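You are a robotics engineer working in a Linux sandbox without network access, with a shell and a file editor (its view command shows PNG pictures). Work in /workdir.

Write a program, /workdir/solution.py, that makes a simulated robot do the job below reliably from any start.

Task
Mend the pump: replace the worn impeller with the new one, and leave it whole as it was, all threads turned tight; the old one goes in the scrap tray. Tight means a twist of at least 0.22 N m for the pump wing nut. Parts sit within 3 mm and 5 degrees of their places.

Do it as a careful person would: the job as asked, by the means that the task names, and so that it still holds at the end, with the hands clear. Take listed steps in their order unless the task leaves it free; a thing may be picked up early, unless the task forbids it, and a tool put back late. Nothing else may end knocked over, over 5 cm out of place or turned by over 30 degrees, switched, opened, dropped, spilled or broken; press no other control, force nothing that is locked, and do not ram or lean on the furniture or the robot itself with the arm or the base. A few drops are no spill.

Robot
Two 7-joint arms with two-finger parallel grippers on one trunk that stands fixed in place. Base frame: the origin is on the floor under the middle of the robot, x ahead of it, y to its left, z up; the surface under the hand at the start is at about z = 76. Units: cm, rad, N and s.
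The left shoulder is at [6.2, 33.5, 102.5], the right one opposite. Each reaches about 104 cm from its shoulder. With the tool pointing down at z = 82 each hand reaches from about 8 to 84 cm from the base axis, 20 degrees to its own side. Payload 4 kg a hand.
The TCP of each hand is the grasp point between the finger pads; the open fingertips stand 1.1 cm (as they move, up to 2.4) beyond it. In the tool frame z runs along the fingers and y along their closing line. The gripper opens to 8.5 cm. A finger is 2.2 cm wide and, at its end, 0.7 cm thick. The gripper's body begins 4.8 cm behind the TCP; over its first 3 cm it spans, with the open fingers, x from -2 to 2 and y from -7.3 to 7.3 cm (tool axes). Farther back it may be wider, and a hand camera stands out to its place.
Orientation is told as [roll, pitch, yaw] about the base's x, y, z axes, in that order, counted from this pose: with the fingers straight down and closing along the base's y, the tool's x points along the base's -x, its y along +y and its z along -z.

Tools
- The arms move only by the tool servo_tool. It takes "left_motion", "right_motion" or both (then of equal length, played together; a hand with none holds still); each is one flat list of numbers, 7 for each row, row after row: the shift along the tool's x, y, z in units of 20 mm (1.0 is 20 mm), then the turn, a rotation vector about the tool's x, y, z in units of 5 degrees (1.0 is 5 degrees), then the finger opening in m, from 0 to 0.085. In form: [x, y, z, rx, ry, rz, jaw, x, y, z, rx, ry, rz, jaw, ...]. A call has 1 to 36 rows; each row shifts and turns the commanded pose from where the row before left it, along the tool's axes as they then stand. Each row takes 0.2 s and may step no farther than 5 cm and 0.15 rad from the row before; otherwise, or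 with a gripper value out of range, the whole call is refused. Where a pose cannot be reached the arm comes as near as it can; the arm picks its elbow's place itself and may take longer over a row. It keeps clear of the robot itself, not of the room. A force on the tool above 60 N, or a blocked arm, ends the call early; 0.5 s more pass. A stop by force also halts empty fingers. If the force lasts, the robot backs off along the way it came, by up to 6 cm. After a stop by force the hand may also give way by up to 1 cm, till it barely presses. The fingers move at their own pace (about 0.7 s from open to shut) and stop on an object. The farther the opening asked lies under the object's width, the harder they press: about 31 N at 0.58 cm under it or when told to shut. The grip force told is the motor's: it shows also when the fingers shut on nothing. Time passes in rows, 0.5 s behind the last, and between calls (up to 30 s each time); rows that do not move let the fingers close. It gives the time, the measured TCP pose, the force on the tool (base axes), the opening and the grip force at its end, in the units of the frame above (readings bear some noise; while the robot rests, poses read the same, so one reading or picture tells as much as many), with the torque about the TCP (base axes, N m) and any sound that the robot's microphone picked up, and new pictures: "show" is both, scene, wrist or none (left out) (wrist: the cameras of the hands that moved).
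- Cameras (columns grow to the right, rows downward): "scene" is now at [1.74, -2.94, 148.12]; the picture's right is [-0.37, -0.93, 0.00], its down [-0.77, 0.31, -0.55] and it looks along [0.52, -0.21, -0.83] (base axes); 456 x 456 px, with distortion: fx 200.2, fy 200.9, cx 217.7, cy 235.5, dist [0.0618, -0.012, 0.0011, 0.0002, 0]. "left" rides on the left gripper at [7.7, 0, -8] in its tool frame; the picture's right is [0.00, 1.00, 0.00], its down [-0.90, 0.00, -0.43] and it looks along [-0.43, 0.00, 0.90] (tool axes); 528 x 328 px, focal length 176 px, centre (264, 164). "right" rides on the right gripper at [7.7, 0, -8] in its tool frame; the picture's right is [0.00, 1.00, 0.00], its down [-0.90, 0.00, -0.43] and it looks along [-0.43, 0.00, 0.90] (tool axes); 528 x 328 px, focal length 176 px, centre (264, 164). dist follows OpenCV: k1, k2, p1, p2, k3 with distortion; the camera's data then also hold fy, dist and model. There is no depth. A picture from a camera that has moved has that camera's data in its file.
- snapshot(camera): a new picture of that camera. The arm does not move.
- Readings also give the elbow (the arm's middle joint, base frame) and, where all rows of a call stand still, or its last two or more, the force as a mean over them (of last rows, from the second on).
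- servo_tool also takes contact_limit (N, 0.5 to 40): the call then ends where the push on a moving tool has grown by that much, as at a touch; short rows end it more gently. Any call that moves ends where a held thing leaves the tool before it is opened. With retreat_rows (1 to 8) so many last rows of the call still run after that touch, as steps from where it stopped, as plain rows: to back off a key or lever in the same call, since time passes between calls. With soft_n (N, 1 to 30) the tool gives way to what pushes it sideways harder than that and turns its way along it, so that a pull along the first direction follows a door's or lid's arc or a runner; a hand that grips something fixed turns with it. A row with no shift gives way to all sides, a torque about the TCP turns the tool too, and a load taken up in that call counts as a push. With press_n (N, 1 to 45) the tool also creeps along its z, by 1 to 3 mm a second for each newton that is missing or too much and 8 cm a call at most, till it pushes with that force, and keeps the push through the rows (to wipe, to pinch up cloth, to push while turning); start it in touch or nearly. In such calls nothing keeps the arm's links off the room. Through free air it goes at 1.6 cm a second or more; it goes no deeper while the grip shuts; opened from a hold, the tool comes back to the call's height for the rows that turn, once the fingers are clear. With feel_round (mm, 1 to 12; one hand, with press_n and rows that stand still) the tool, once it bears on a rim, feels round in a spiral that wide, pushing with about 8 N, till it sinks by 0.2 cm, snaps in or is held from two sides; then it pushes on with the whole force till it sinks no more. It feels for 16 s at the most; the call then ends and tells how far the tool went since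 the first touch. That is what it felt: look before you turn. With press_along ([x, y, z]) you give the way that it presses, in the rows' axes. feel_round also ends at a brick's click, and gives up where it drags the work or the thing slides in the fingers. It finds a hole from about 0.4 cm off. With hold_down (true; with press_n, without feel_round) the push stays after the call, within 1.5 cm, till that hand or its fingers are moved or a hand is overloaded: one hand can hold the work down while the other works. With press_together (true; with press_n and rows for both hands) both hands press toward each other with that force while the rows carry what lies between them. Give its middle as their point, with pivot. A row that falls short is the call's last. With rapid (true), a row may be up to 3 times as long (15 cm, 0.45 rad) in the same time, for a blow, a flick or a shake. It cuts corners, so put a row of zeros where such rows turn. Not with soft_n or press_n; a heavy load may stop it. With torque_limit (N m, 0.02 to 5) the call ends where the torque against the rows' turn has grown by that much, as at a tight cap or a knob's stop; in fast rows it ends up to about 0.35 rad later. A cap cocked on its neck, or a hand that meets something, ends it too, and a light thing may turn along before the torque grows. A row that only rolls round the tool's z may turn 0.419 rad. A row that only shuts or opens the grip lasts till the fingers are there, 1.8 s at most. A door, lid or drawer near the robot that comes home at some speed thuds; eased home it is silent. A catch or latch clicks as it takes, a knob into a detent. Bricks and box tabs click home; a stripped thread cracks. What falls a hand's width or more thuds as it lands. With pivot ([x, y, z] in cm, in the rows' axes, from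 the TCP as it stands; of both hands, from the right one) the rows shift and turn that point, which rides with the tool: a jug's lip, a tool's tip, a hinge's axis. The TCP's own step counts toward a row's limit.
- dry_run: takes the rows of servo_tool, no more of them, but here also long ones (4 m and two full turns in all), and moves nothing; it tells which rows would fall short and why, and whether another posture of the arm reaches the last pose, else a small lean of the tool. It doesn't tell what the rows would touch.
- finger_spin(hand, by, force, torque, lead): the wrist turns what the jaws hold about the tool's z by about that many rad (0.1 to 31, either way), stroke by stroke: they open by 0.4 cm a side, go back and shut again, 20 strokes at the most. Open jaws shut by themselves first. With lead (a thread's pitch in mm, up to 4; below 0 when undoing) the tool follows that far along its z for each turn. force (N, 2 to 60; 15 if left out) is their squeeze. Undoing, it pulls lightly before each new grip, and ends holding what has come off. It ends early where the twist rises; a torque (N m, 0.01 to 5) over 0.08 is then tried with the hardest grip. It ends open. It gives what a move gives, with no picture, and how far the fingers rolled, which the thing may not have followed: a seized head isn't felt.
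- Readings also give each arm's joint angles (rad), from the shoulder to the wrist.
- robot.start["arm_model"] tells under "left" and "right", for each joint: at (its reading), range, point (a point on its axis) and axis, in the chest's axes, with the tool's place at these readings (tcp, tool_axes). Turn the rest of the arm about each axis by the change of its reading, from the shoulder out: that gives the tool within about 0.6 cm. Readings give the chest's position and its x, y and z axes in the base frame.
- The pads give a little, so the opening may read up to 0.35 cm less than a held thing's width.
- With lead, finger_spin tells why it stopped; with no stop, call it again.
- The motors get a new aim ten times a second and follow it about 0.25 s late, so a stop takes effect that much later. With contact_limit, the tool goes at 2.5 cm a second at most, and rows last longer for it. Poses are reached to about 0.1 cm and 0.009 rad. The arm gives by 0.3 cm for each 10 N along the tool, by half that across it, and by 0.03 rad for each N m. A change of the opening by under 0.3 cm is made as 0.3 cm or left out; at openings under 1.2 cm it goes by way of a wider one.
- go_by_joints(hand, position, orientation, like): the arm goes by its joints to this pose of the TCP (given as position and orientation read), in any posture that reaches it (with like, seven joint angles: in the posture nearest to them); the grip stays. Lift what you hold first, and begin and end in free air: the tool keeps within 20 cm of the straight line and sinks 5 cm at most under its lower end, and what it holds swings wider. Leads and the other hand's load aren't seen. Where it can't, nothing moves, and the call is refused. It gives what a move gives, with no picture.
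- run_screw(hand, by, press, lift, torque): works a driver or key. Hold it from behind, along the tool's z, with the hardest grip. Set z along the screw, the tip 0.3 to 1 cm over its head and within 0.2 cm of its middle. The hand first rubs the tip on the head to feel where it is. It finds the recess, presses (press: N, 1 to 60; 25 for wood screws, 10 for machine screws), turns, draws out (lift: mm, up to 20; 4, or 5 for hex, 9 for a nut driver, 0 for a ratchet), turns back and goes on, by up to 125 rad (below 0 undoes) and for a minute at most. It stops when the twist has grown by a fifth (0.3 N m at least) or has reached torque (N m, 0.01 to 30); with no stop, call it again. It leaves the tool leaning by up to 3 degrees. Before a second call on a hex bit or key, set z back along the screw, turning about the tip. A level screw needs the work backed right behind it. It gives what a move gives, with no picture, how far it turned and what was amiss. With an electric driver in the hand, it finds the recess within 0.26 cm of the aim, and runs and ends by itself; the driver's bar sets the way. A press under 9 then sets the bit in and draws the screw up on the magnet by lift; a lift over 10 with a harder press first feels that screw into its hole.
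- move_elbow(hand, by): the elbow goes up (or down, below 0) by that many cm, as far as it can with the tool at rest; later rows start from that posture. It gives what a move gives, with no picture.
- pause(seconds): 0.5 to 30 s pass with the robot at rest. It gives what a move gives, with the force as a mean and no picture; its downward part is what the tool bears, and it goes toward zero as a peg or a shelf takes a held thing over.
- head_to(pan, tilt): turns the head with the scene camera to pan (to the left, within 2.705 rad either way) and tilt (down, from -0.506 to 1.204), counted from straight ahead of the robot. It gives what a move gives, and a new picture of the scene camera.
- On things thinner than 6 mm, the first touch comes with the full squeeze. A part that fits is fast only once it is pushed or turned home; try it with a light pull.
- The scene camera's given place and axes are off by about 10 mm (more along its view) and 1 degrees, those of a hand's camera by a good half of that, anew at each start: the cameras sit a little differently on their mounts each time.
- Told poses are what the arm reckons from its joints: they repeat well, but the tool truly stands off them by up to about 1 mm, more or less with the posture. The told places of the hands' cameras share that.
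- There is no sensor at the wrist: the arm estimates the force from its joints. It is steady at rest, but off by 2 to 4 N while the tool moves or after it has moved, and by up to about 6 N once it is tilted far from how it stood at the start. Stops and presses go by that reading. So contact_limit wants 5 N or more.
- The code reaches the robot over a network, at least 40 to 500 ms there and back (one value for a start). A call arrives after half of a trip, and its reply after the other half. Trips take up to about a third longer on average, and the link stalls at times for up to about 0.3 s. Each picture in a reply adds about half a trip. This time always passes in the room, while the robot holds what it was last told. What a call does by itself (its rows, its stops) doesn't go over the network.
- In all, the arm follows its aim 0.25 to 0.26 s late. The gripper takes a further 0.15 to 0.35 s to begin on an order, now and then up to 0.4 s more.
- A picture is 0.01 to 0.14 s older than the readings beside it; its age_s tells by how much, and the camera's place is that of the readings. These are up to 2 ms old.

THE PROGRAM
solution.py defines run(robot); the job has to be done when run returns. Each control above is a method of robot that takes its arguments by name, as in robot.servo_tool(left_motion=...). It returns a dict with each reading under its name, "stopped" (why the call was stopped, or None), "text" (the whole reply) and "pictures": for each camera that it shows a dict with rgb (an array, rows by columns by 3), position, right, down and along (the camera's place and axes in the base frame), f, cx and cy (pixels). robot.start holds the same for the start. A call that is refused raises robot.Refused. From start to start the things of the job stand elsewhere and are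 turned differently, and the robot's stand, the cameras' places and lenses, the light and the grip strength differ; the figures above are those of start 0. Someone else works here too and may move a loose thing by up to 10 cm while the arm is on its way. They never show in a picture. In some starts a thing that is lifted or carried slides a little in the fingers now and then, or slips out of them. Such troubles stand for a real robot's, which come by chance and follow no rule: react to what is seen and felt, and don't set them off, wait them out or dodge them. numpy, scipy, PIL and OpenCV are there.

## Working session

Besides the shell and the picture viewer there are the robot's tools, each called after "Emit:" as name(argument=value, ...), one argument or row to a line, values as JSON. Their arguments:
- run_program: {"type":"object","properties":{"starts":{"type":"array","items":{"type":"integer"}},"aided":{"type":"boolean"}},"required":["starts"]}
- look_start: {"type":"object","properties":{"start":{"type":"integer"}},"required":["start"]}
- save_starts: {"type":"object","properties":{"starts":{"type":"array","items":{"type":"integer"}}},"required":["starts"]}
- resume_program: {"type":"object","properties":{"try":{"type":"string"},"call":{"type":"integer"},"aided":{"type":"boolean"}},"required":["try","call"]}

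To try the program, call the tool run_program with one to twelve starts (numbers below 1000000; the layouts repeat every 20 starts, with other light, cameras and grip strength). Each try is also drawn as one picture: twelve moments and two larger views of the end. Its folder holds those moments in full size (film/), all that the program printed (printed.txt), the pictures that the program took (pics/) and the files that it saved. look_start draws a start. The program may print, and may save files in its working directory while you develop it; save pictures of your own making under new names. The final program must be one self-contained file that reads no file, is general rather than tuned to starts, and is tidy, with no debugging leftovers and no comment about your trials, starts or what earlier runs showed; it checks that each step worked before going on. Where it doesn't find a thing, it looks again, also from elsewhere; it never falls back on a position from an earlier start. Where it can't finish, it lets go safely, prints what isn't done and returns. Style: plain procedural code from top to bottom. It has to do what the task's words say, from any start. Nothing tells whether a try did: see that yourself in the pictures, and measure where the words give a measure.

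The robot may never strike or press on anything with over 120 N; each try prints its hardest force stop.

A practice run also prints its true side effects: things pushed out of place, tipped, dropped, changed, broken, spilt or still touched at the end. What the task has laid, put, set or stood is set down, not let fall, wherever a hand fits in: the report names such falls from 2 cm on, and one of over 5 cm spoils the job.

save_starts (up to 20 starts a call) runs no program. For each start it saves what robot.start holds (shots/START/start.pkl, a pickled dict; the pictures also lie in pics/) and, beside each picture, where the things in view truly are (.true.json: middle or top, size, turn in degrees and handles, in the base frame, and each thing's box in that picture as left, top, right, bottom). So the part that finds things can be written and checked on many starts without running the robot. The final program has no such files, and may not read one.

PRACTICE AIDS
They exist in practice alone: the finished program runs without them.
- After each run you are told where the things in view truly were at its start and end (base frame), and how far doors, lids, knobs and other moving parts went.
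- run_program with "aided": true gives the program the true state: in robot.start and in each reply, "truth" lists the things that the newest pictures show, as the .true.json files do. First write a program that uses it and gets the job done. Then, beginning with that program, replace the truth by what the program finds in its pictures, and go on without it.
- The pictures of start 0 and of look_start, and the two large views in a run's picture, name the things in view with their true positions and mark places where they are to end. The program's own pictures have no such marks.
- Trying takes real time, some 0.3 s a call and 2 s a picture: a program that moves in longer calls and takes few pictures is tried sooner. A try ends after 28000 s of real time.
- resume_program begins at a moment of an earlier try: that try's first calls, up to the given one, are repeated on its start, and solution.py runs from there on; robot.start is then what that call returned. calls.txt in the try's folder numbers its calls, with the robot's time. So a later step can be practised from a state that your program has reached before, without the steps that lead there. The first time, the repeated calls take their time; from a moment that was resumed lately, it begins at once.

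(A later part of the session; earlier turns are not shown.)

View /workdir/dev/a.png

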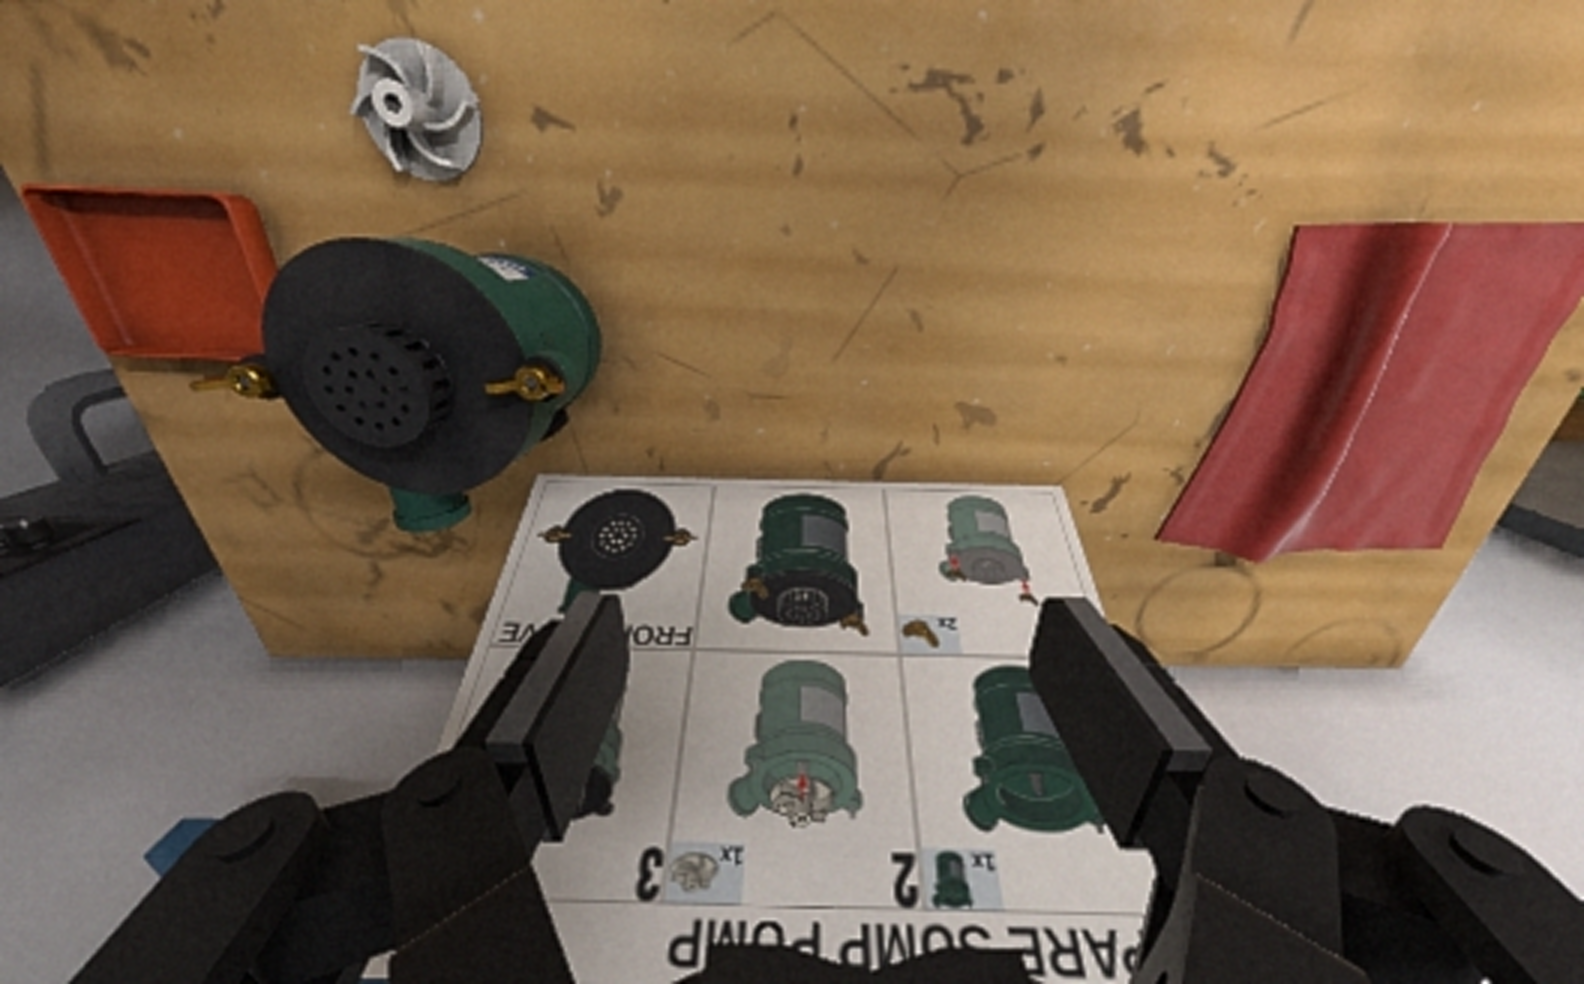

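View /workdir/dev/b.png

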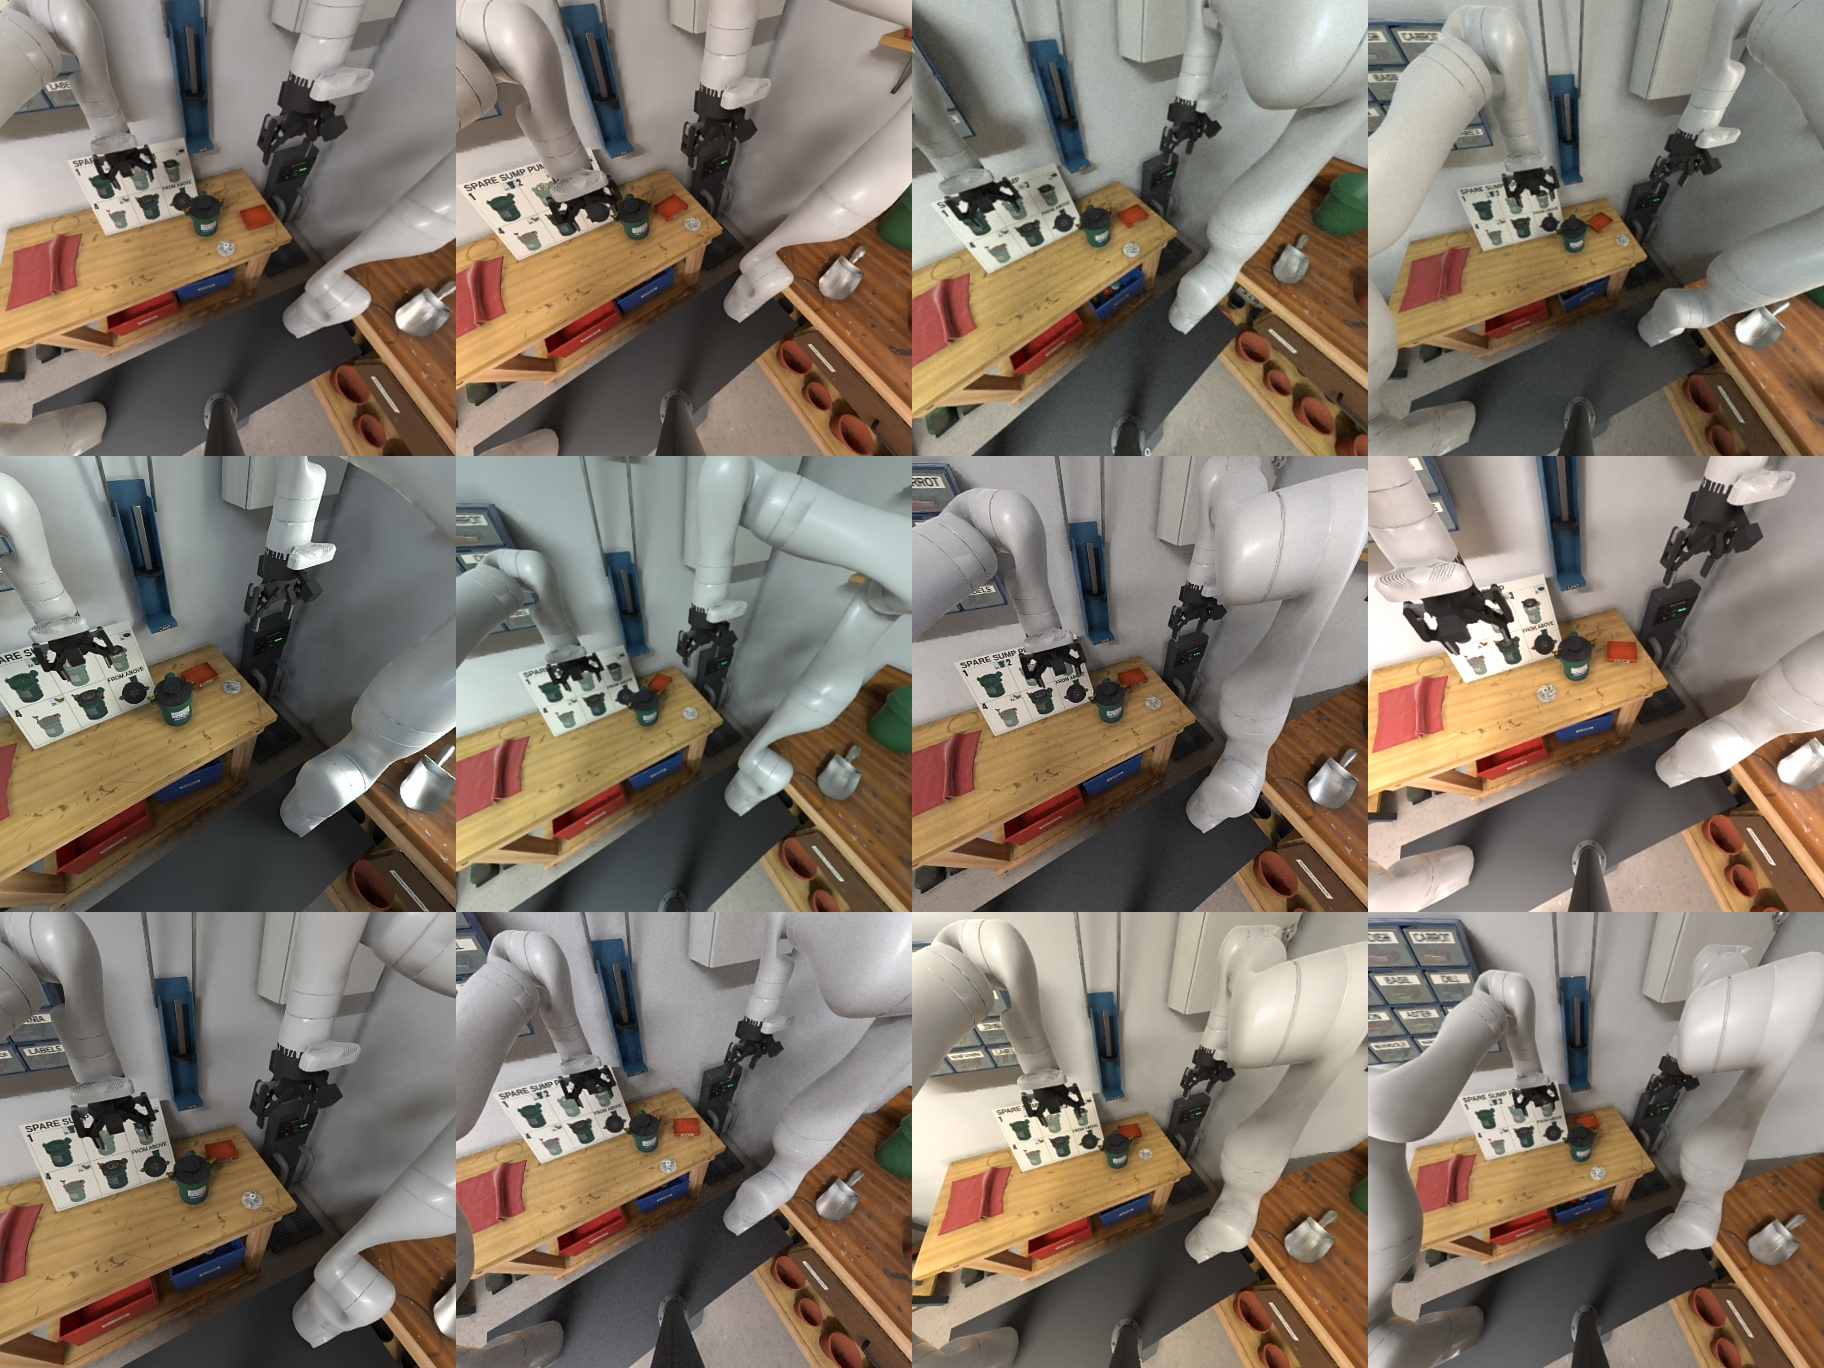

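```bash
cd /workdir; cat > dev/lib0.py <<'E'
import numpy as np, cv2, pickle
from scipy.spatial.transform import Rotation as Rot
DOWN = np.diag([-1.0, 1.0, -1.0])
S = {}
def rot(rpy): return Rot.from_euler('xyz', rpy).as_matrix() @ DOWN
def rpy_of(R): return Rot.from_matrix(R @ DOWN).as_euler('xyz')
def keep(r):
    S['r'] = r
    return r
def pose(h):
    r = S['r']
    return np.array(r[h + '_position'], float), rot(r[h + '_orientation'])
def rows_to(p0, R0, p1, R1, jaw, step=3.0, turn=0.12):
    rv = Rot.from_matrix(R0.T @ R1).as_rotvec()
    n = int(max(1, np.ceil(np.linalg.norm(p1 - p0) / step), np.ceil(np.linalg.norm(rv) / turn)))
    out = []
    R = R0
    for i in range(n):
        out.append(list(R.T @ (p1 - p0) / n / 2.0) + list(rv / n / np.radians(5)) + [jaw / 100])
        R = R @ Rot.from_rotvec(rv / n).as_matrix()
    return out
def move(h, p, R=None, jaw=None, step=3.0, turn=0.12, still=0, **kw):
    p0, R0 = pose(h)
    if R is None: R = R0
    if jaw is None: jaw = S['jaw' + h]
    S['jaw' + h] = jaw
    rows = rows_to(p0, R0, np.array(p, float), R, jaw, step, turn) + [[0] * 6 + [jaw / 100]] * still
    while rows:
        part, rows = rows[:36], rows[36:]
        k = dict(kw)
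        if rows: k.pop('show', None)
        r = keep(S['robot'].servo_tool(**{h + '_motion': [float(v) for row in part for v in row]}, **k))
        if r['stopped']: break
    rep(h, r, 'move->%s' % np.round(p, 2))
    return r
def rep(h, r, tag=''):
    print(tag, 't=%.1f' % r['t'], r[h + '_position'], r[h + '_orientation'], 'F', r[h + '_force'], 'T', r[h + '_wrist_torque'], 'w', r[h + '_width'], 'g', r[h + '_gripper_force'], 'STOP' if r['stopped'] else '', r['stopped'] or '')
    extra = [l for l in r['text'].split('\n') if not l.startswith(('t:', 'left_', 'right_', 'chest', 'head'))]
    if extra: print('    |', ' | '.join(extra)[:600])
def init(robot):
    S['robot'] = robot; keep(robot.start)
    for h in ('left', 'right'):
        S['jaw' + h] = 8.5 if robot.start[h + '_width'] > 8.3 or robot.start[h + '_gripper_force'] < 3 and robot.start[h + '_width'] > 8 else (0.0 if robot.start[h + '_gripper_force'] > 5 else robot.start[h + '_width'])
def truth(r, names=('impeller', 'nut', 'cover', 'sump', 'tray')):
    for t in r.get('truth', []):
        if any(n in t['name'] for n in names): print('   T', {k: v for k, v in t.items() if k != 'box'})
E
cat > dev/e1.py <<'E'
def run(robot):
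    init(robot)
    print(type(robot.start.get('truth')))
    truth(robot.start)
    # leaflet
    move('left', [45, 2, 100], rot([0, -0.6, 0]), show='wrist')
    move('left', [40, 15, 105], rot([0, 0, 0]))
    r = move('right', [53, -17.5, 105], rot([0, 0, 0]), show='wrist')
    print(r['text']); truth(r)
    r = move('right', [53, -17.5, 96], rot([0, 0, 0]), show='wrist')
    r = move('right', [53, -10.7, 95], rot([0, 0, 0]), show='wrist')
    r = move('right', [40, -21.4, 95], rot([0, 0, 0]), show='wrist')
    r = move('right', [40, -21.4, 82], rot([0, 0, 0]), show='wrist')
    r = move('right', [40, -21.4, 105], rot([0, 0, 0]))
    r = move('right', [40, -35, 105], rot([0, 0, 0]))
    r = move('left', [42, -10.7, 92], rot([0, -1.0, 0]), show='both')
    print(r['text'])
E
cat dev/lib0.py dev/e1.py > solution.py
```

```text
(no output)
```

Emit:
run_program(
  starts=[0],
  aided=true,
)

```text
start 0: the program ran to its end; ended at 22 s after 10 calls; force stops 0; side effects: none; picture: runs/002_start0/film.png
truly, at the start (base frame, cm): new impeller middle [39.8, -21.4, 77.4], turned -78.0 degrees; strainer cover middle [53.0, -17.5, 90.8], turned -90.0 degrees; pump wing nut middle [53.0, -10.7, 90.9], turned -90.0 degrees; pump wing nut middle [53.0, -24.3, 90.9], turned -90.0 degrees; scrap tray top [49.2, -40.5, 76.4], turned 88.0 degrees; plant label middle [74.2, 12.0, 122.8], turned -87.0 degrees; labels drawer middle [75.6, 9.2, 123.9], slid to 0.0 (shut 0.0, open 11.2); pump leaflet middle [73.9, 1.8, 89.3], turned -91.0 degrees; seed tin middle [73.3, 21.0, 123.4], turned -87.0 degrees; zinnia drawer middle [75.6, 9.2, 130.1], slid to 0.0 (shut 0.0, open 11.2); sunflower drawer middle [75.6, 19.7, 123.9], slid to 0.0 (shut 0.0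, open 11.2); spare sump pump middle [54.3, -17.5, 83.4], turned -90.0 degrees; dill drawer middle [75.6, 9.2, 136.3], slid to -0.0 (shut 0.0, open 11.2); seed tin middle [73.3, 21.0, 135.8], turned -91.0 degrees; can press ram middle [78.8, -25.0, 121.1], slid to -0.0 (shut 0.0, open 13.0); basil drawer middle [75.6, 19.7, 136.3], slid to -0.0 (shut 0.0, open 11.2)
truly, at the end (base frame, cm): new impeller middle [39.8, -21.4, 77.4], turned -78.0 degrees; strainer cover middle [53.0, -17.5, 90.8], turned -90.0 degrees; pump wing nut middle [53.0, -10.7, 90.9], turned -90.0 degrees; pump wing nut middle [53.0, -24.3, 90.9], turned -90.0 degrees; scrap tray top [49.2, -40.5, 76.4], turned 88.0 degrees; spare sump pump middle [54.3, -17.5, 83.4], turned -90.0 degrees; scrap tray middle [49.2, -40.5, 77.1], turned 88.0 degrees; pump leaflet middle [73.9, 1.8, 89.3], turned -91.0 degrees; can press ram middle [78.8, -25.0, 121.1], slid to -0.0 (shut 0.0, open 13.0)
truly, parts that move: labels drawer slides from 0 (shut) to 112 (open) mm: 0 at the start, 0 to 0 on the way, 0 at the end; zinnia drawer slides from 0 (shut) to 112 (open) mm: 0 at the start, 0 to 0 on the way, 0 at the end; sunflower drawer slides from 0 (shut) to 112 (open) mm: 0 at the start, 0 to 0 on the way, 0 at the end; dill drawer slides from 0 (shut) to 112 (open) mm: -0 at the start, -0 to -0 on the way, -0 at the end; can press ram slides from 0 (shut) to 130 (open) mm: -0 at the start, -0 to -0 on the way, -0 at the end; basil drawer slides from 0 (shut) to 112 (open) mm: -0 at the start, -0 to -0 on the way, -0 at the end
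 88.0}
   T {'name': 'spare sump pump', 'centre': [54.3, -17.5, 83.4], 'size': [15.8, 15.0, 14.8], 'yaw': -90.0, 'tilt': 0, 'foot_top_z': [76.0, 90.8]}
   T {'name': 'scrap tray', 'centre': [49.2, -40.5, 77.1], 'size': [13.0, 10.5, 2.2], 'yaw': 88.0, 'tilt': 0, 'foot_top_z': [76.0, 78.2]}
move->[ 53.  -17.5  96. ] t=8.7 [52.99, -17.54, 96.04] [0.0, 0.0, 0.001] F [0.6, 1.0, 1.1] T [-0.18, 0.14, -0.23] w 8.51 g 0.0  
    | right joints allow a turn about the tool's z of: [5.585, -1.047]
move->[ 53.  -10.7  95. ] t=10.2 [53.04, -10.76, 94.91] [-0.002, 0.002, -0.001] F [1.6, 1.1, 0.2] T [-0.21, 0.19, -0.12] w 8.51 g 0.1  
    | right joints allow a turn about the tool's z of: [5.236, -1.222]
move->[ 40.  -21.4  95. ] t=12.4 [39.89, -21.38, 94.98] [0.002, -0.009, 0.0] F [1.2, -0.2, 0.5] T [0.04, 0.22, -0.16] w 8.51 g 0.1  
    | right joints allow a turn about the tool's z of: [5.76, -1.571]
move->[ 40.  -21.4  82. ] t=14.5 [39.97, -21.34, 82.0] [-0.002, 0.005, 0.0] F [0.4, 1.8, -0.4] T [-0.38, -0.12, -0.18] w 8.51 g 0.1  
    | right joints allow a turn about the tool's z of: [5.411, -1.396]
move->[ 40.  -21.4 105. ] t=17.1 [40.0, -21.45, 105.02] [0.002, -0.003, 0.002] F [0.9, 1.1, -0.3] T [-0.21, 0.1, -0.39] w 8.51 g 0.1  
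    | right joints allow a turn about the tool's z of: [5.76, -1.396]
move->[ 40 -35 105] t=18.9 [40.0, -35.1, 104.97] [0.004, -0.002, 0.002] F [-0.4, 1.9, 0.9] T [-0.32, 0.0, -0.18] w 8.51 g 0.0  
    | right joints allow a turn about the tool's z of: [6.283, -1.047]
move->[ 42.  -10.7  92. ] t=21.8 [42.04, -10.64, 91.92] [0.0, -0.998, 0.005] F [-0.3, 0.7, -0.7] T [-0.02, -0.15, -0.18] w 8.51 g 0.1  
    | left joints allow a turn about the tool's z of: [2.269, 0.0]
t: 21.8
left_position: [42.04, -10.64, 91.92]
left_orientation: [0.0, -0.998, 0.005]
left_force: [-0.3, 0.7, -0.7]
left_wrist_torque: [-0.02, -0.15, -0.18]
left_width: 8.51
left_gripper_force: 0.1
left_joint angles: [1.67, 0.742, 0.494, 1.85, 1.159, 0.705, 0.841]
left_elbow: [3.7, 4.4, 133.28]
right_position: [40.01, -35.03, 104.96]
right_orientation: [0.0, -0.002, 0.002]
right_force: [-0.1, 1.5, 0.6]
right_wrist_torque: [-0.25, -0.07, -0.2]
right_width: 8.51
right_gripper_force: 0.1
right_joint angles: [1.969, -0.675, 1.309, 1.782, 0.649, 1.566, 2.41]
right_elbow: [16.9, -56.41, 135.69]
left joints allow a turn about the tool's z of: [2.269, 0.0]
chest position: [0.01, -0.0, 102.47]
chest axes: [[1.0, 0.0, 0.0], [0.0, 1.0, 0.0], [0.0, 0.0, 1.0]]
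head pan, tilt: [-0.38, 0.983]
```

```bash
cd /workdir; ls runs/002_start0 runs/002_start0/*/; cat runs/002_start0/calls.txt | cut -c1-200; cat > dev/mont.py <<'E'
import sys,cv2,numpy as np
# mont.py out scale cols files...
out,sc,cols=sys.argv[1],float(sys.argv[2]),int(sys.argv[3])
ims=[]
for f in sys.argv[4:]:
    crop=None
    if ':' in f:
        f,c=f.split(':'); crop=[int(v) for v in c.split(',')]
    im=cv2.imread(f)
    if crop: im=im[crop[1]:crop[3],crop[0]:crop[2]]
    im=cv2.resize(im,None,fx=sc,fy=sc,interpolation=cv2.INTER_CUBIC)
    cv2.putText(im,'/'.join(f.split('/')[1:]).replace('/pics',''),(3,12),0,0.4,(0,255,255),1)
    ims.append(im)
H=max(i.shape[0] for i in ims);W=max(i.shape[1] for i in ims)
ims=[cv2.copyMakeBorder(i,0,H-i.shape[0],0,W-i.shape[1],0) for i in ims]
while len(ims)%cols: ims.append(np.zeros_like(ims[0]))
cv2.imwrite(out,np.vstack([np.hstack(ims[r:r+cols]) for r in range(0,len(ims),cols)]))
E
```

```text
runs/002_start0:
calls.txt
film
film.png
pics
printed.txt
solution.py

runs/002_start0/film/:
00_0s.png
01_0s.png
02_7s.png
03_7s.png
04_12s.png
05_12s.png
06_19s.png
07_19s.png
08_22s.png
09_22s.png
10_22s.png
11_22s.png

runs/002_start0/pics/:
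000_left.json
000_left.png
000_right.json
000_right.png
000_scene.json
000_scene.png
001_left.json
001_left.png
003_right.json
003_right.png
005_right.json
005_right.png
006_right.json
006_right.png
007_right.json
007_right.png
009_right.json
009_right.png
013_left.json
013_left.png
013_scene.json
013_scene.png
1 1.9 s servo_tool
2 4.2 s servo_tool
3 7.2 s servo_tool
4 8.7 s servo_tool
5 10.2 s servo_tool
6 12.4 s servo_tool
7 14.5 s servo_tool
8 17.1 s servo_tool
9 18.9 s servo_tool
10 21.8 s servo_tool
```

```bash
cd /workdir; P=runs/002_start0/pics; python3 dev/mont.py dev/a.png 1.8 2 $P/001_left.png $P/003_right.png $P/005_right.png $P/006_right.png $P/009_right.png $P/013_left.png
```

```text
(no output)
```

View /workdir/dev/a.png

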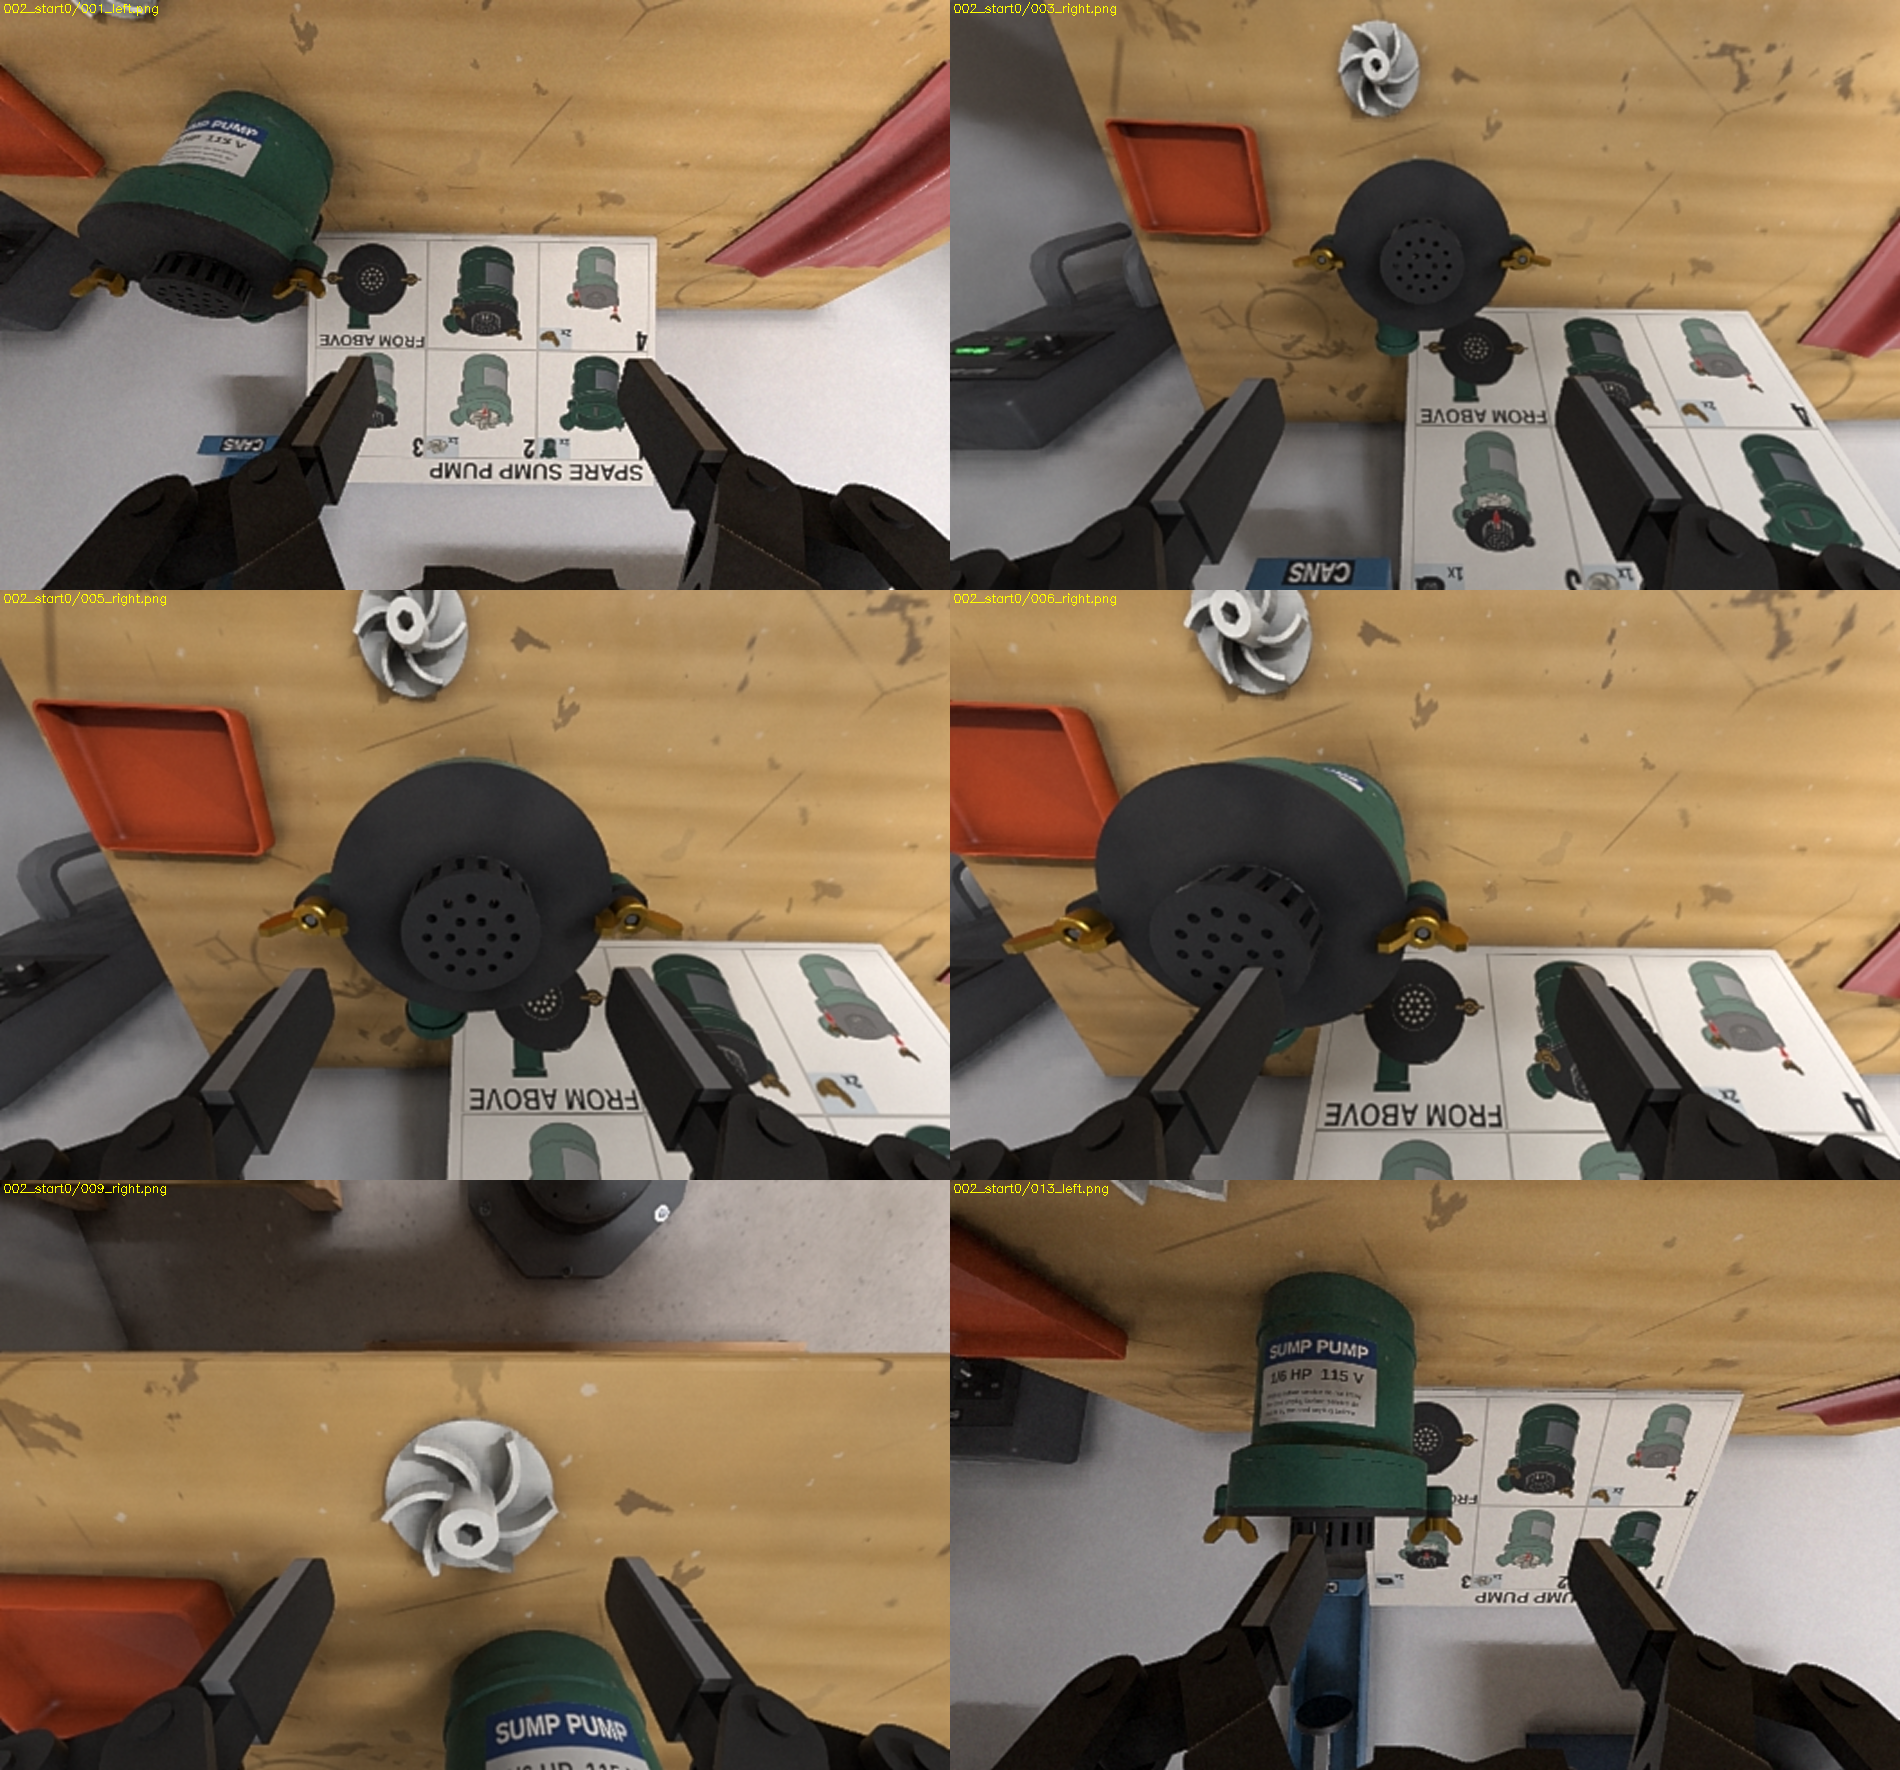

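View /workdir/runs/002_start0/film.png

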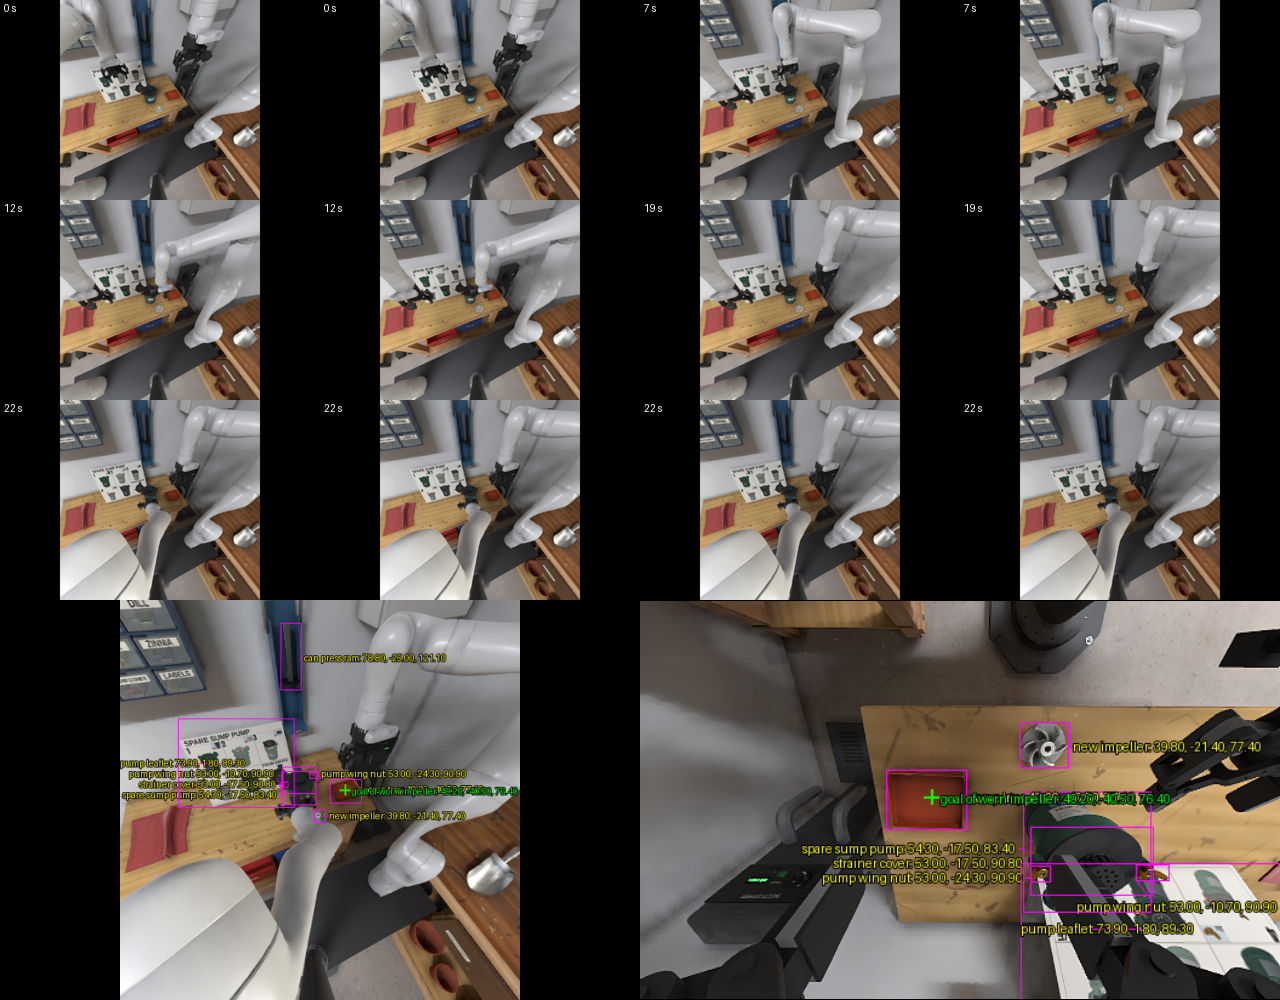

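```bash
cd /workdir; cat > dev/e2.py <<'E'
def run(robot):
    init(robot)
    move('left', [45, 15, 105], rot([0, 0, 0]))
    r = move('right', [53, -10.7, 100], rot([0, 0, 0]), jaw=4.6)
    r = move('right', [53, -10.7, 96], rot([0, 0, -1.57]))
    r = move('right', [53, -10.7, 96], rot([0, 0, -3.14]), show='wrist')
    r = move('right', [53, -10.7, 92.8], step=1, still=2, show='wrist')
    r = keep(robot.finger_spin(hand='right', by=-6.28, force=30, lead=-1.25)); rep('right', r, 'spin')
    r = keep(robot.snapshot(camera='right')); truth(r, ['nut'])
    r = keep(robot.finger_spin(hand='right', by=-12.56, force=15, lead=-1.25)); rep('right', r, 'spin')
    r = keep(robot.snapshot(camera='right')); truth(r, ['nut'])
    r = keep(robot.finger_spin(hand='right', by=-31, force=15, lead=-1.25)); rep('right', r, 'spin')
    r = keep(robot.snapshot(camera='right')); truth(r, ['nut'])
E
cat dev/lib0.py dev/e2.py > solution.py
```

```text
(no output)
```

Emit:
run_program(
  starts=[0],
  aided=true,
)

```text
start 0: the program ran to its end; ended at 189 s after 11 calls; force stops 0; side effects: none; picture: runs/003_start0/film.png
truly, at the start (base frame, cm): new impeller middle [39.8, -21.4, 77.4], turned -78.0 degrees; strainer cover middle [53.0, -17.5, 90.8], turned -90.0 degrees; pump wing nut middle [53.0, -10.7, 90.9], turned -90.0 degrees; pump wing nut middle [53.0, -24.3, 90.9], turned -90.0 degrees; scrap tray top [49.2, -40.5, 76.4], turned 88.0 degrees; plant label middle [74.2, 12.0, 122.8], turned -87.0 degrees; labels drawer middle [75.6, 9.2, 123.9], slid to 0.0 (shut 0.0, open 11.2); pump leaflet middle [73.9, 1.8, 89.3], turned -91.0 degrees; seed tin middle [73.3, 21.0, 123.4], turned -87.0 degrees; zinnia drawer middle [75.6, 9.2,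 130.1], slid to 0.0 (shut 0.0, open 11.2); sunflower drawer middle [75.6, 19.7, 123.9], slid to 0.0 (shut 0.0, open 11.2); spare sump pump middle [54.3, -17.5, 83.4], turned -90.0 degrees; dill drawer middle [75.6, 9.2, 136.3], slid to -0.0 (shut 0.0, open 11.2); seed tin middle [73.3, 21.0, 135.8], turned -91.0 degrees; can press ram middle [78.8, -25.0, 121.1], slid to -0.0 (shut 0.0, open 13.0); basil drawer middle [75.6, 19.7, 136.3], slid to -0.0 (shut 0.0, open 11.2)
truly, at the end (base frame, cm): new impeller middle [39.8, -21.4, 77.4], turned -78.0 degrees; strainer cover middle [53.0, -17.5, 90.8], turned -90.0 degrees; pump wing nut middle [53.0, -10.7, 91.4], turned -41.0 degrees; pump wing nut middle [53.0, -24.3, 90.9], turned -90.0 degrees; worn impeller middle [53.0, -17.5, 88.7], turned -90.0 degrees; scrap tray top [49.2, -40.5, 76.4], turned 88.0 degrees; spare sump pump middle [54.3, -17.5, 83.4], turned -90.0 degrees; pump leaflet middle [73.9, 1.8, 89.3], turned -91.0 degrees; plant label middle [74.2, 12.0, 122.8], turned -87.0 degrees; plant label middle [74.2, 9.0, 122.8], turned -92.0 degrees; scrap tray middle [49.2, -40.5, 77.1], turned 88.0 degrees; sunflower drawer middle [75.6, 19.7, 123.9], slid to 0.0 (shut 0.0, open 11.2); labels drawer middle [75.6, 9.2, 123.9], slid to 0.0 (shut 0.0, open 11.2); seed tin middle [73.3, 10.5, 129.6], turned -90.0 degrees; marigold drawer middle [75.6, 30.2, 123.9], slid to 0.0 (shut 0.0, open 11.2); aster drawer middle [75.6, 19.7, 130.1], slid to -0.0 (shut 0.0, open 11.2)
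truly, parts that move: labels drawer slides from 0 (shut) to 112 (open) mm: 0 at the start, 0 to 0 on the way, 0 at the end; zinnia drawer slides from 0 (shut) to 112 (open) mm: 0 at the start, 0 to 0 on the way, 0 at the end; sunflower drawer slides from 0 (shut) to 112 (open) mm: 0 at the start, 0 to 0 on the way, 0 at the end; dill drawer slides from 0 (shut) to 112 (open) mm: -0 at the start, -0 to -0 on the way, -0 at the end; can press ram slides from 0 (shut) to 130 (open) mm: -0 at the start, -0 to -0 on the way, -0 at the end; basil drawer slides from 0 (shut) to 112 (open) mm: -0 at the start, -0 to -0 on the way, -0 at the end; marigold drawer slides from 0 (shut) to 112 (open) mm: 0 at the start, 0 to 0 on the way, 0 at the end; aster drawer slides from 0 (shut) to 112 (open) mm: -0 at the start, -0 to -0 on the way, -0 at the end
move->[ 45  15 105] t=2.6 [45.07, 15.01, 105.04] [0.0, 0.0, 0.0] F [-0.1, 0.3, 0.2] T [-0.17, -0.14, 0.0] w 8.51 g 0.1  
    | left joints allow a turn about the tool's z of: [0.524, -6.283]
move->[ 53.  -10.7 100. ] t=6.0 [52.97, -10.66, 99.99] [0.0, 0.002, 0.001] F [0.6, 1.4, 0.6] T [-0.4, 0.2, -0.16] w 4.65 g 0.0  
    | right joints allow a turn about the tool's z of: [5.411, -1.047]
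move->[ 53.  -10.7  96. ] t=9.6 [53.04, -10.75, 96.1] [0.0, -0.002, -1.572] F [0.4, 1.5, -0.2] T [-0.33, 0.18, -0.03] w 4.65 g 0.0  
    | right joints allow a turn about the tool's z of: [3.665, -2.793]
move->[ 53.  -10.7  96. ] t=13.2 [53.07, -10.74, 95.96] [-0.004, 0.002, -3.142] F [0.4, -0.5, 1.5] T [0.02, 0.0, -0.31] w 4.65 g 0.0  
    | right joints allow a turn about the tool's z of: [2.094, -4.363]
move->[ 53.  -10.7  92.8] t=15.4 [52.98, -10.61, 92.79] [-0.002, 0.002, -3.138] F [-0.5, 1.4, -0.2] T [-0.22, 0.02, -0.18] w 4.65 g 0.0  
    | right joints allow a turn about the tool's z of: [2.094, -4.363]
spin t=44.9 [53.09, -10.72, 92.9] [0.005, 0.0, 0.002] F [1.4, 0.9, 2.0] T [-0.01, 0.33, -0.27] w 5.13 g 0.1  
    | fingers rolled: -6.283 | strokes: 3
   T {'name': 'pump wing nut', 'centre': [53.0, -10.7, 91.0], 'size': [3.5, 1.3, 1.8], 'yaw': -90.0, 'tilt': 0, 'foot_top_z': [90.1, 91.9]}
   T {'name': 'pump wing nut', 'centre': [53.0, -24.3, 90.9], 'size': [3.5, 1.3, 1.8], 'yaw': -90.0, 'tilt': 0, 'foot_top_z': [90.0, 91.8]}
spin t=115.9 [53.04, -10.71, 93.25] [0.004, 0.007, 0.002] F [2.0, 0.4, -1.2] T [-0.09, 0.34, -0.22] w 5.13 g 0.2  
    | fingers rolled: -12.566 | strokes: 5
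   T {'name': 'pump wing nut', 'centre': [53.0, -10.7, 91.2], 'size': [3.5, 1.3, 1.8], 'yaw': -90.0, 'tilt': 0, 'foot_top_z': [90.3, 92.1]}
   T {'name': 'pump wing nut', 'centre': [53.0, -24.3, 90.9], 'size': [3.5, 1.3, 1.8], 'yaw': -90.0, 'tilt': 0, 'foot_top_z': [90.0, 91.8]}
spin t=188.1 [52.95, -10.72, 93.53] [-0.011, -0.005, 0.873] F [2.4, 1.0, -0.6] T [-0.2, 0.4, -0.22] w 5.13 g 0.1  
    | fingers rolled: -13.439 | strokes: 5
   T {'name': 'pump wing nut', 'centre': [53.0, -10.7, 91.4], 'size': [3.5, 1.3, 1.8], 'yaw': -41.0, 'tilt': 0, 'foot_top_z': [90.5, 92.3]}
   T {'name': 'pump wing nut', 'centre': [53.0, -24.3, 90.9], 'size': [3.5, 1.3, 1.8], 'yaw': -90.0, 'tilt': 0, 'foot_top_z': [90.0, 91.8]}
```

```bash
cd /workdir; R=$(ls -d runs/* | tail -1); echo $R; cat $R/printed.txt; ls $R/pics/*.png
```

```text
runs/003_start0
move->[ 45  15 105] t=2.6 [45.07, 15.01, 105.04] [0.0, 0.0, 0.0] F [-0.1, 0.3, 0.2] T [-0.17, -0.14, 0.0] w 8.51 g 0.1  
    | left joints allow a turn about the tool's z of: [0.524, -6.283]
move->[ 53.  -10.7 100. ] t=6.0 [52.97, -10.66, 99.99] [0.0, 0.002, 0.001] F [0.6, 1.4, 0.6] T [-0.4, 0.2, -0.16] w 4.65 g 0.0  
    | right joints allow a turn about the tool's z of: [5.411, -1.047]
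move->[ 53.  -10.7  96. ] t=9.6 [53.04, -10.75, 96.1] [0.0, -0.002, -1.572] F [0.4, 1.5, -0.2] T [-0.33, 0.18, -0.03] w 4.65 g 0.0  
    | right joints allow a turn about the tool's z of: [3.665, -2.793]
move->[ 53.  -10.7  96. ] t=13.2 [53.07, -10.74, 95.96] [-0.004, 0.002, -3.142] F [0.4, -0.5, 1.5] T [0.02, 0.0, -0.31] w 4.65 g 0.0  
    | right joints allow a turn about the tool's z of: [2.094, -4.363]
move->[ 53.  -10.7  92.8] t=15.4 [52.98, -10.61, 92.79] [-0.002, 0.002, -3.138] F [-0.5, 1.4, -0.2] T [-0.22, 0.02, -0.18] w 4.65 g 0.0  
    | right joints allow a turn about the tool's z of: [2.094, -4.363]
spin t=44.9 [53.09, -10.72, 92.9] [0.005, 0.0, 0.002] F [1.4, 0.9, 2.0] T [-0.01, 0.33, -0.27] w 5.13 g 0.1  
    | fingers rolled: -6.283 | strokes: 3
   T {'name': 'pump wing nut', 'centre': [53.0, -10.7, 91.0], 'size': [3.5, 1.3, 1.8], 'yaw': -90.0, 'tilt': 0, 'foot_top_z': [90.1, 91.9]}
   T {'name': 'pump wing nut', 'centre': [53.0, -24.3, 90.9], 'size': [3.5, 1.3, 1.8], 'yaw': -90.0, 'tilt': 0, 'foot_top_z': [90.0, 91.8]}
spin t=115.9 [53.04, -10.71, 93.25] [0.004, 0.007, 0.002] F [2.0, 0.4, -1.2] T [-0.09, 0.34, -0.22] w 5.13 g 0.2  
    | fingers rolled: -12.566 | strokes: 5
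   T {'name': 'pump wing nut', 'centre': [53.0, -10.7, 91.2], 'size': [3.5, 1.3, 1.8], 'yaw': -90.0, 'tilt': 0, 'foot_top_z': [90.3, 92.1]}
   T {'name': 'pump wing nut', 'centre': [53.0, -24.3, 90.9], 'size': [3.5, 1.3, 1.8], 'yaw': -90.0, 'tilt': 0, 'foot_top_z': [90.0, 91.8]}
spin t=188.1 [52.95, -10.72, 93.53] [-0.011, -0.005, 0.873] F [2.4, 1.0, -0.6] T [-0.2, 0.4, -0.22] w 5.13 g 0.1  
    | fingers rolled: -13.439 | strokes: 5
   T {'name': 'pump wing nut', 'centre': [53.0, -10.7, 91.4], 'size': [3.5, 1.3, 1.8], 'yaw': -41.0, 'tilt': 0, 'foot_top_z': [90.5, 92.3]}
   T {'name': 'pump wing nut', 'centre': [53.0, -24.3, 90.9], 'size': [3.5, 1.3, 1.8], 'yaw': -90.0, 'tilt': 0, 'foot_top_z': [90.0, 91.8]}
runs/003_start0/pics/000_left.png
runs/003_start0/pics/000_right.png
runs/003_start0/pics/000_scene.png
runs/003_start0/pics/005_right.png
runs/003_start0/pics/007_right.png
runs/003_start0/pics/010_right.png
runs/003_start0/pics/013_right.png
runs/003_start0/pics/016_right.png
```

```bash
cd /workdir; P=runs/003_start0/pics; python3 dev/mont.py dev/a.png 1.6 2 $P/005_right.png $P/007_right.png $P/010_right.png $P/016_right.png; cat runs/003_start0/calls.txt; ls -la --time-style=full-iso runs/003_start0 $P/*.png
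```

```text
1 2.6 s servo_tool
2 6.0 s servo_tool
3 9.6 s servo_tool
4 13.2 s servo_tool
5 15.4 s servo_tool
6 44.9 s finger_spin
7 45.2 s snapshot
8 115.9 s finger_spin
9 116.3 s snapshot
10 188.1 s finger_spin
11 188.5 s snapshot
-rw-r--r-- 1 agent agent 266632 1970-01-01 00:00:00.000000000 +0000 runs/003_start0/pics/000_left.png
-rw-r--r-- 1 agent agent 225572 1970-01-01 00:00:00.000000000 +0000 runs/003_start0/pics/000_right.png
-rw-r--r-- 1 agent agent 274915 1970-01-01 00:00:00.000000000 +0000 runs/003_start0/pics/000_scene.png
-rw-r--r-- 1 agent agent 221705 1970-01-01 00:00:00.000000000 +0000 runs/003_start0/pics/005_right.png
-rw-r--r-- 1 agent agent 214972 1970-01-01 00:00:00.000000000 +0000 runs/003_start0/pics/007_right.png
-rw-r--r-- 1 agent agent 224034 1970-01-01 00:00:00.000000000 +0000 runs/003_start0/pics/010_right.png
-rw-r--r-- 1 agent agent 224943 1970-01-01 00:00:00.000000000 +0000 runs/003_start0/pics/013_right.png
-rw-r--r-- 1 agent agent 229695 1970-01-01 00:00:00.000000000 +0000 runs/003_start0/pics/016_right.png

runs/003_start0:
total 1076
drwxr-xr-x 4 agent agent    4096 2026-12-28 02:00:56.021290432 +0000 .
drwxr-xr-x 4 agent agent    4096 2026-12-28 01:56:48.697280001 +0000 ..
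-rw-r--r-- 1 agent agent     220 1970-01-01 00:00:00.000000000 +0000 calls.txt
drwxr-xr-x 2 agent agent    4096 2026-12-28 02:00:56.013290432 +0000 film
-rw-r--r-- 1 agent agent 1072147 1970-01-01 00:00:00.000000000 +0000 film.png
drwxr-xr-x 2 agent agent    4096 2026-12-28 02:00:41.295781056 +0000 pics
-rw-r--r-- 1 agent agent    2318 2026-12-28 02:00:41.309289812 +0000 printed.txt
-rw-r--r-- 1 agent agent    3182 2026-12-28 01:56:48.705024834 +0000 solution.py
```

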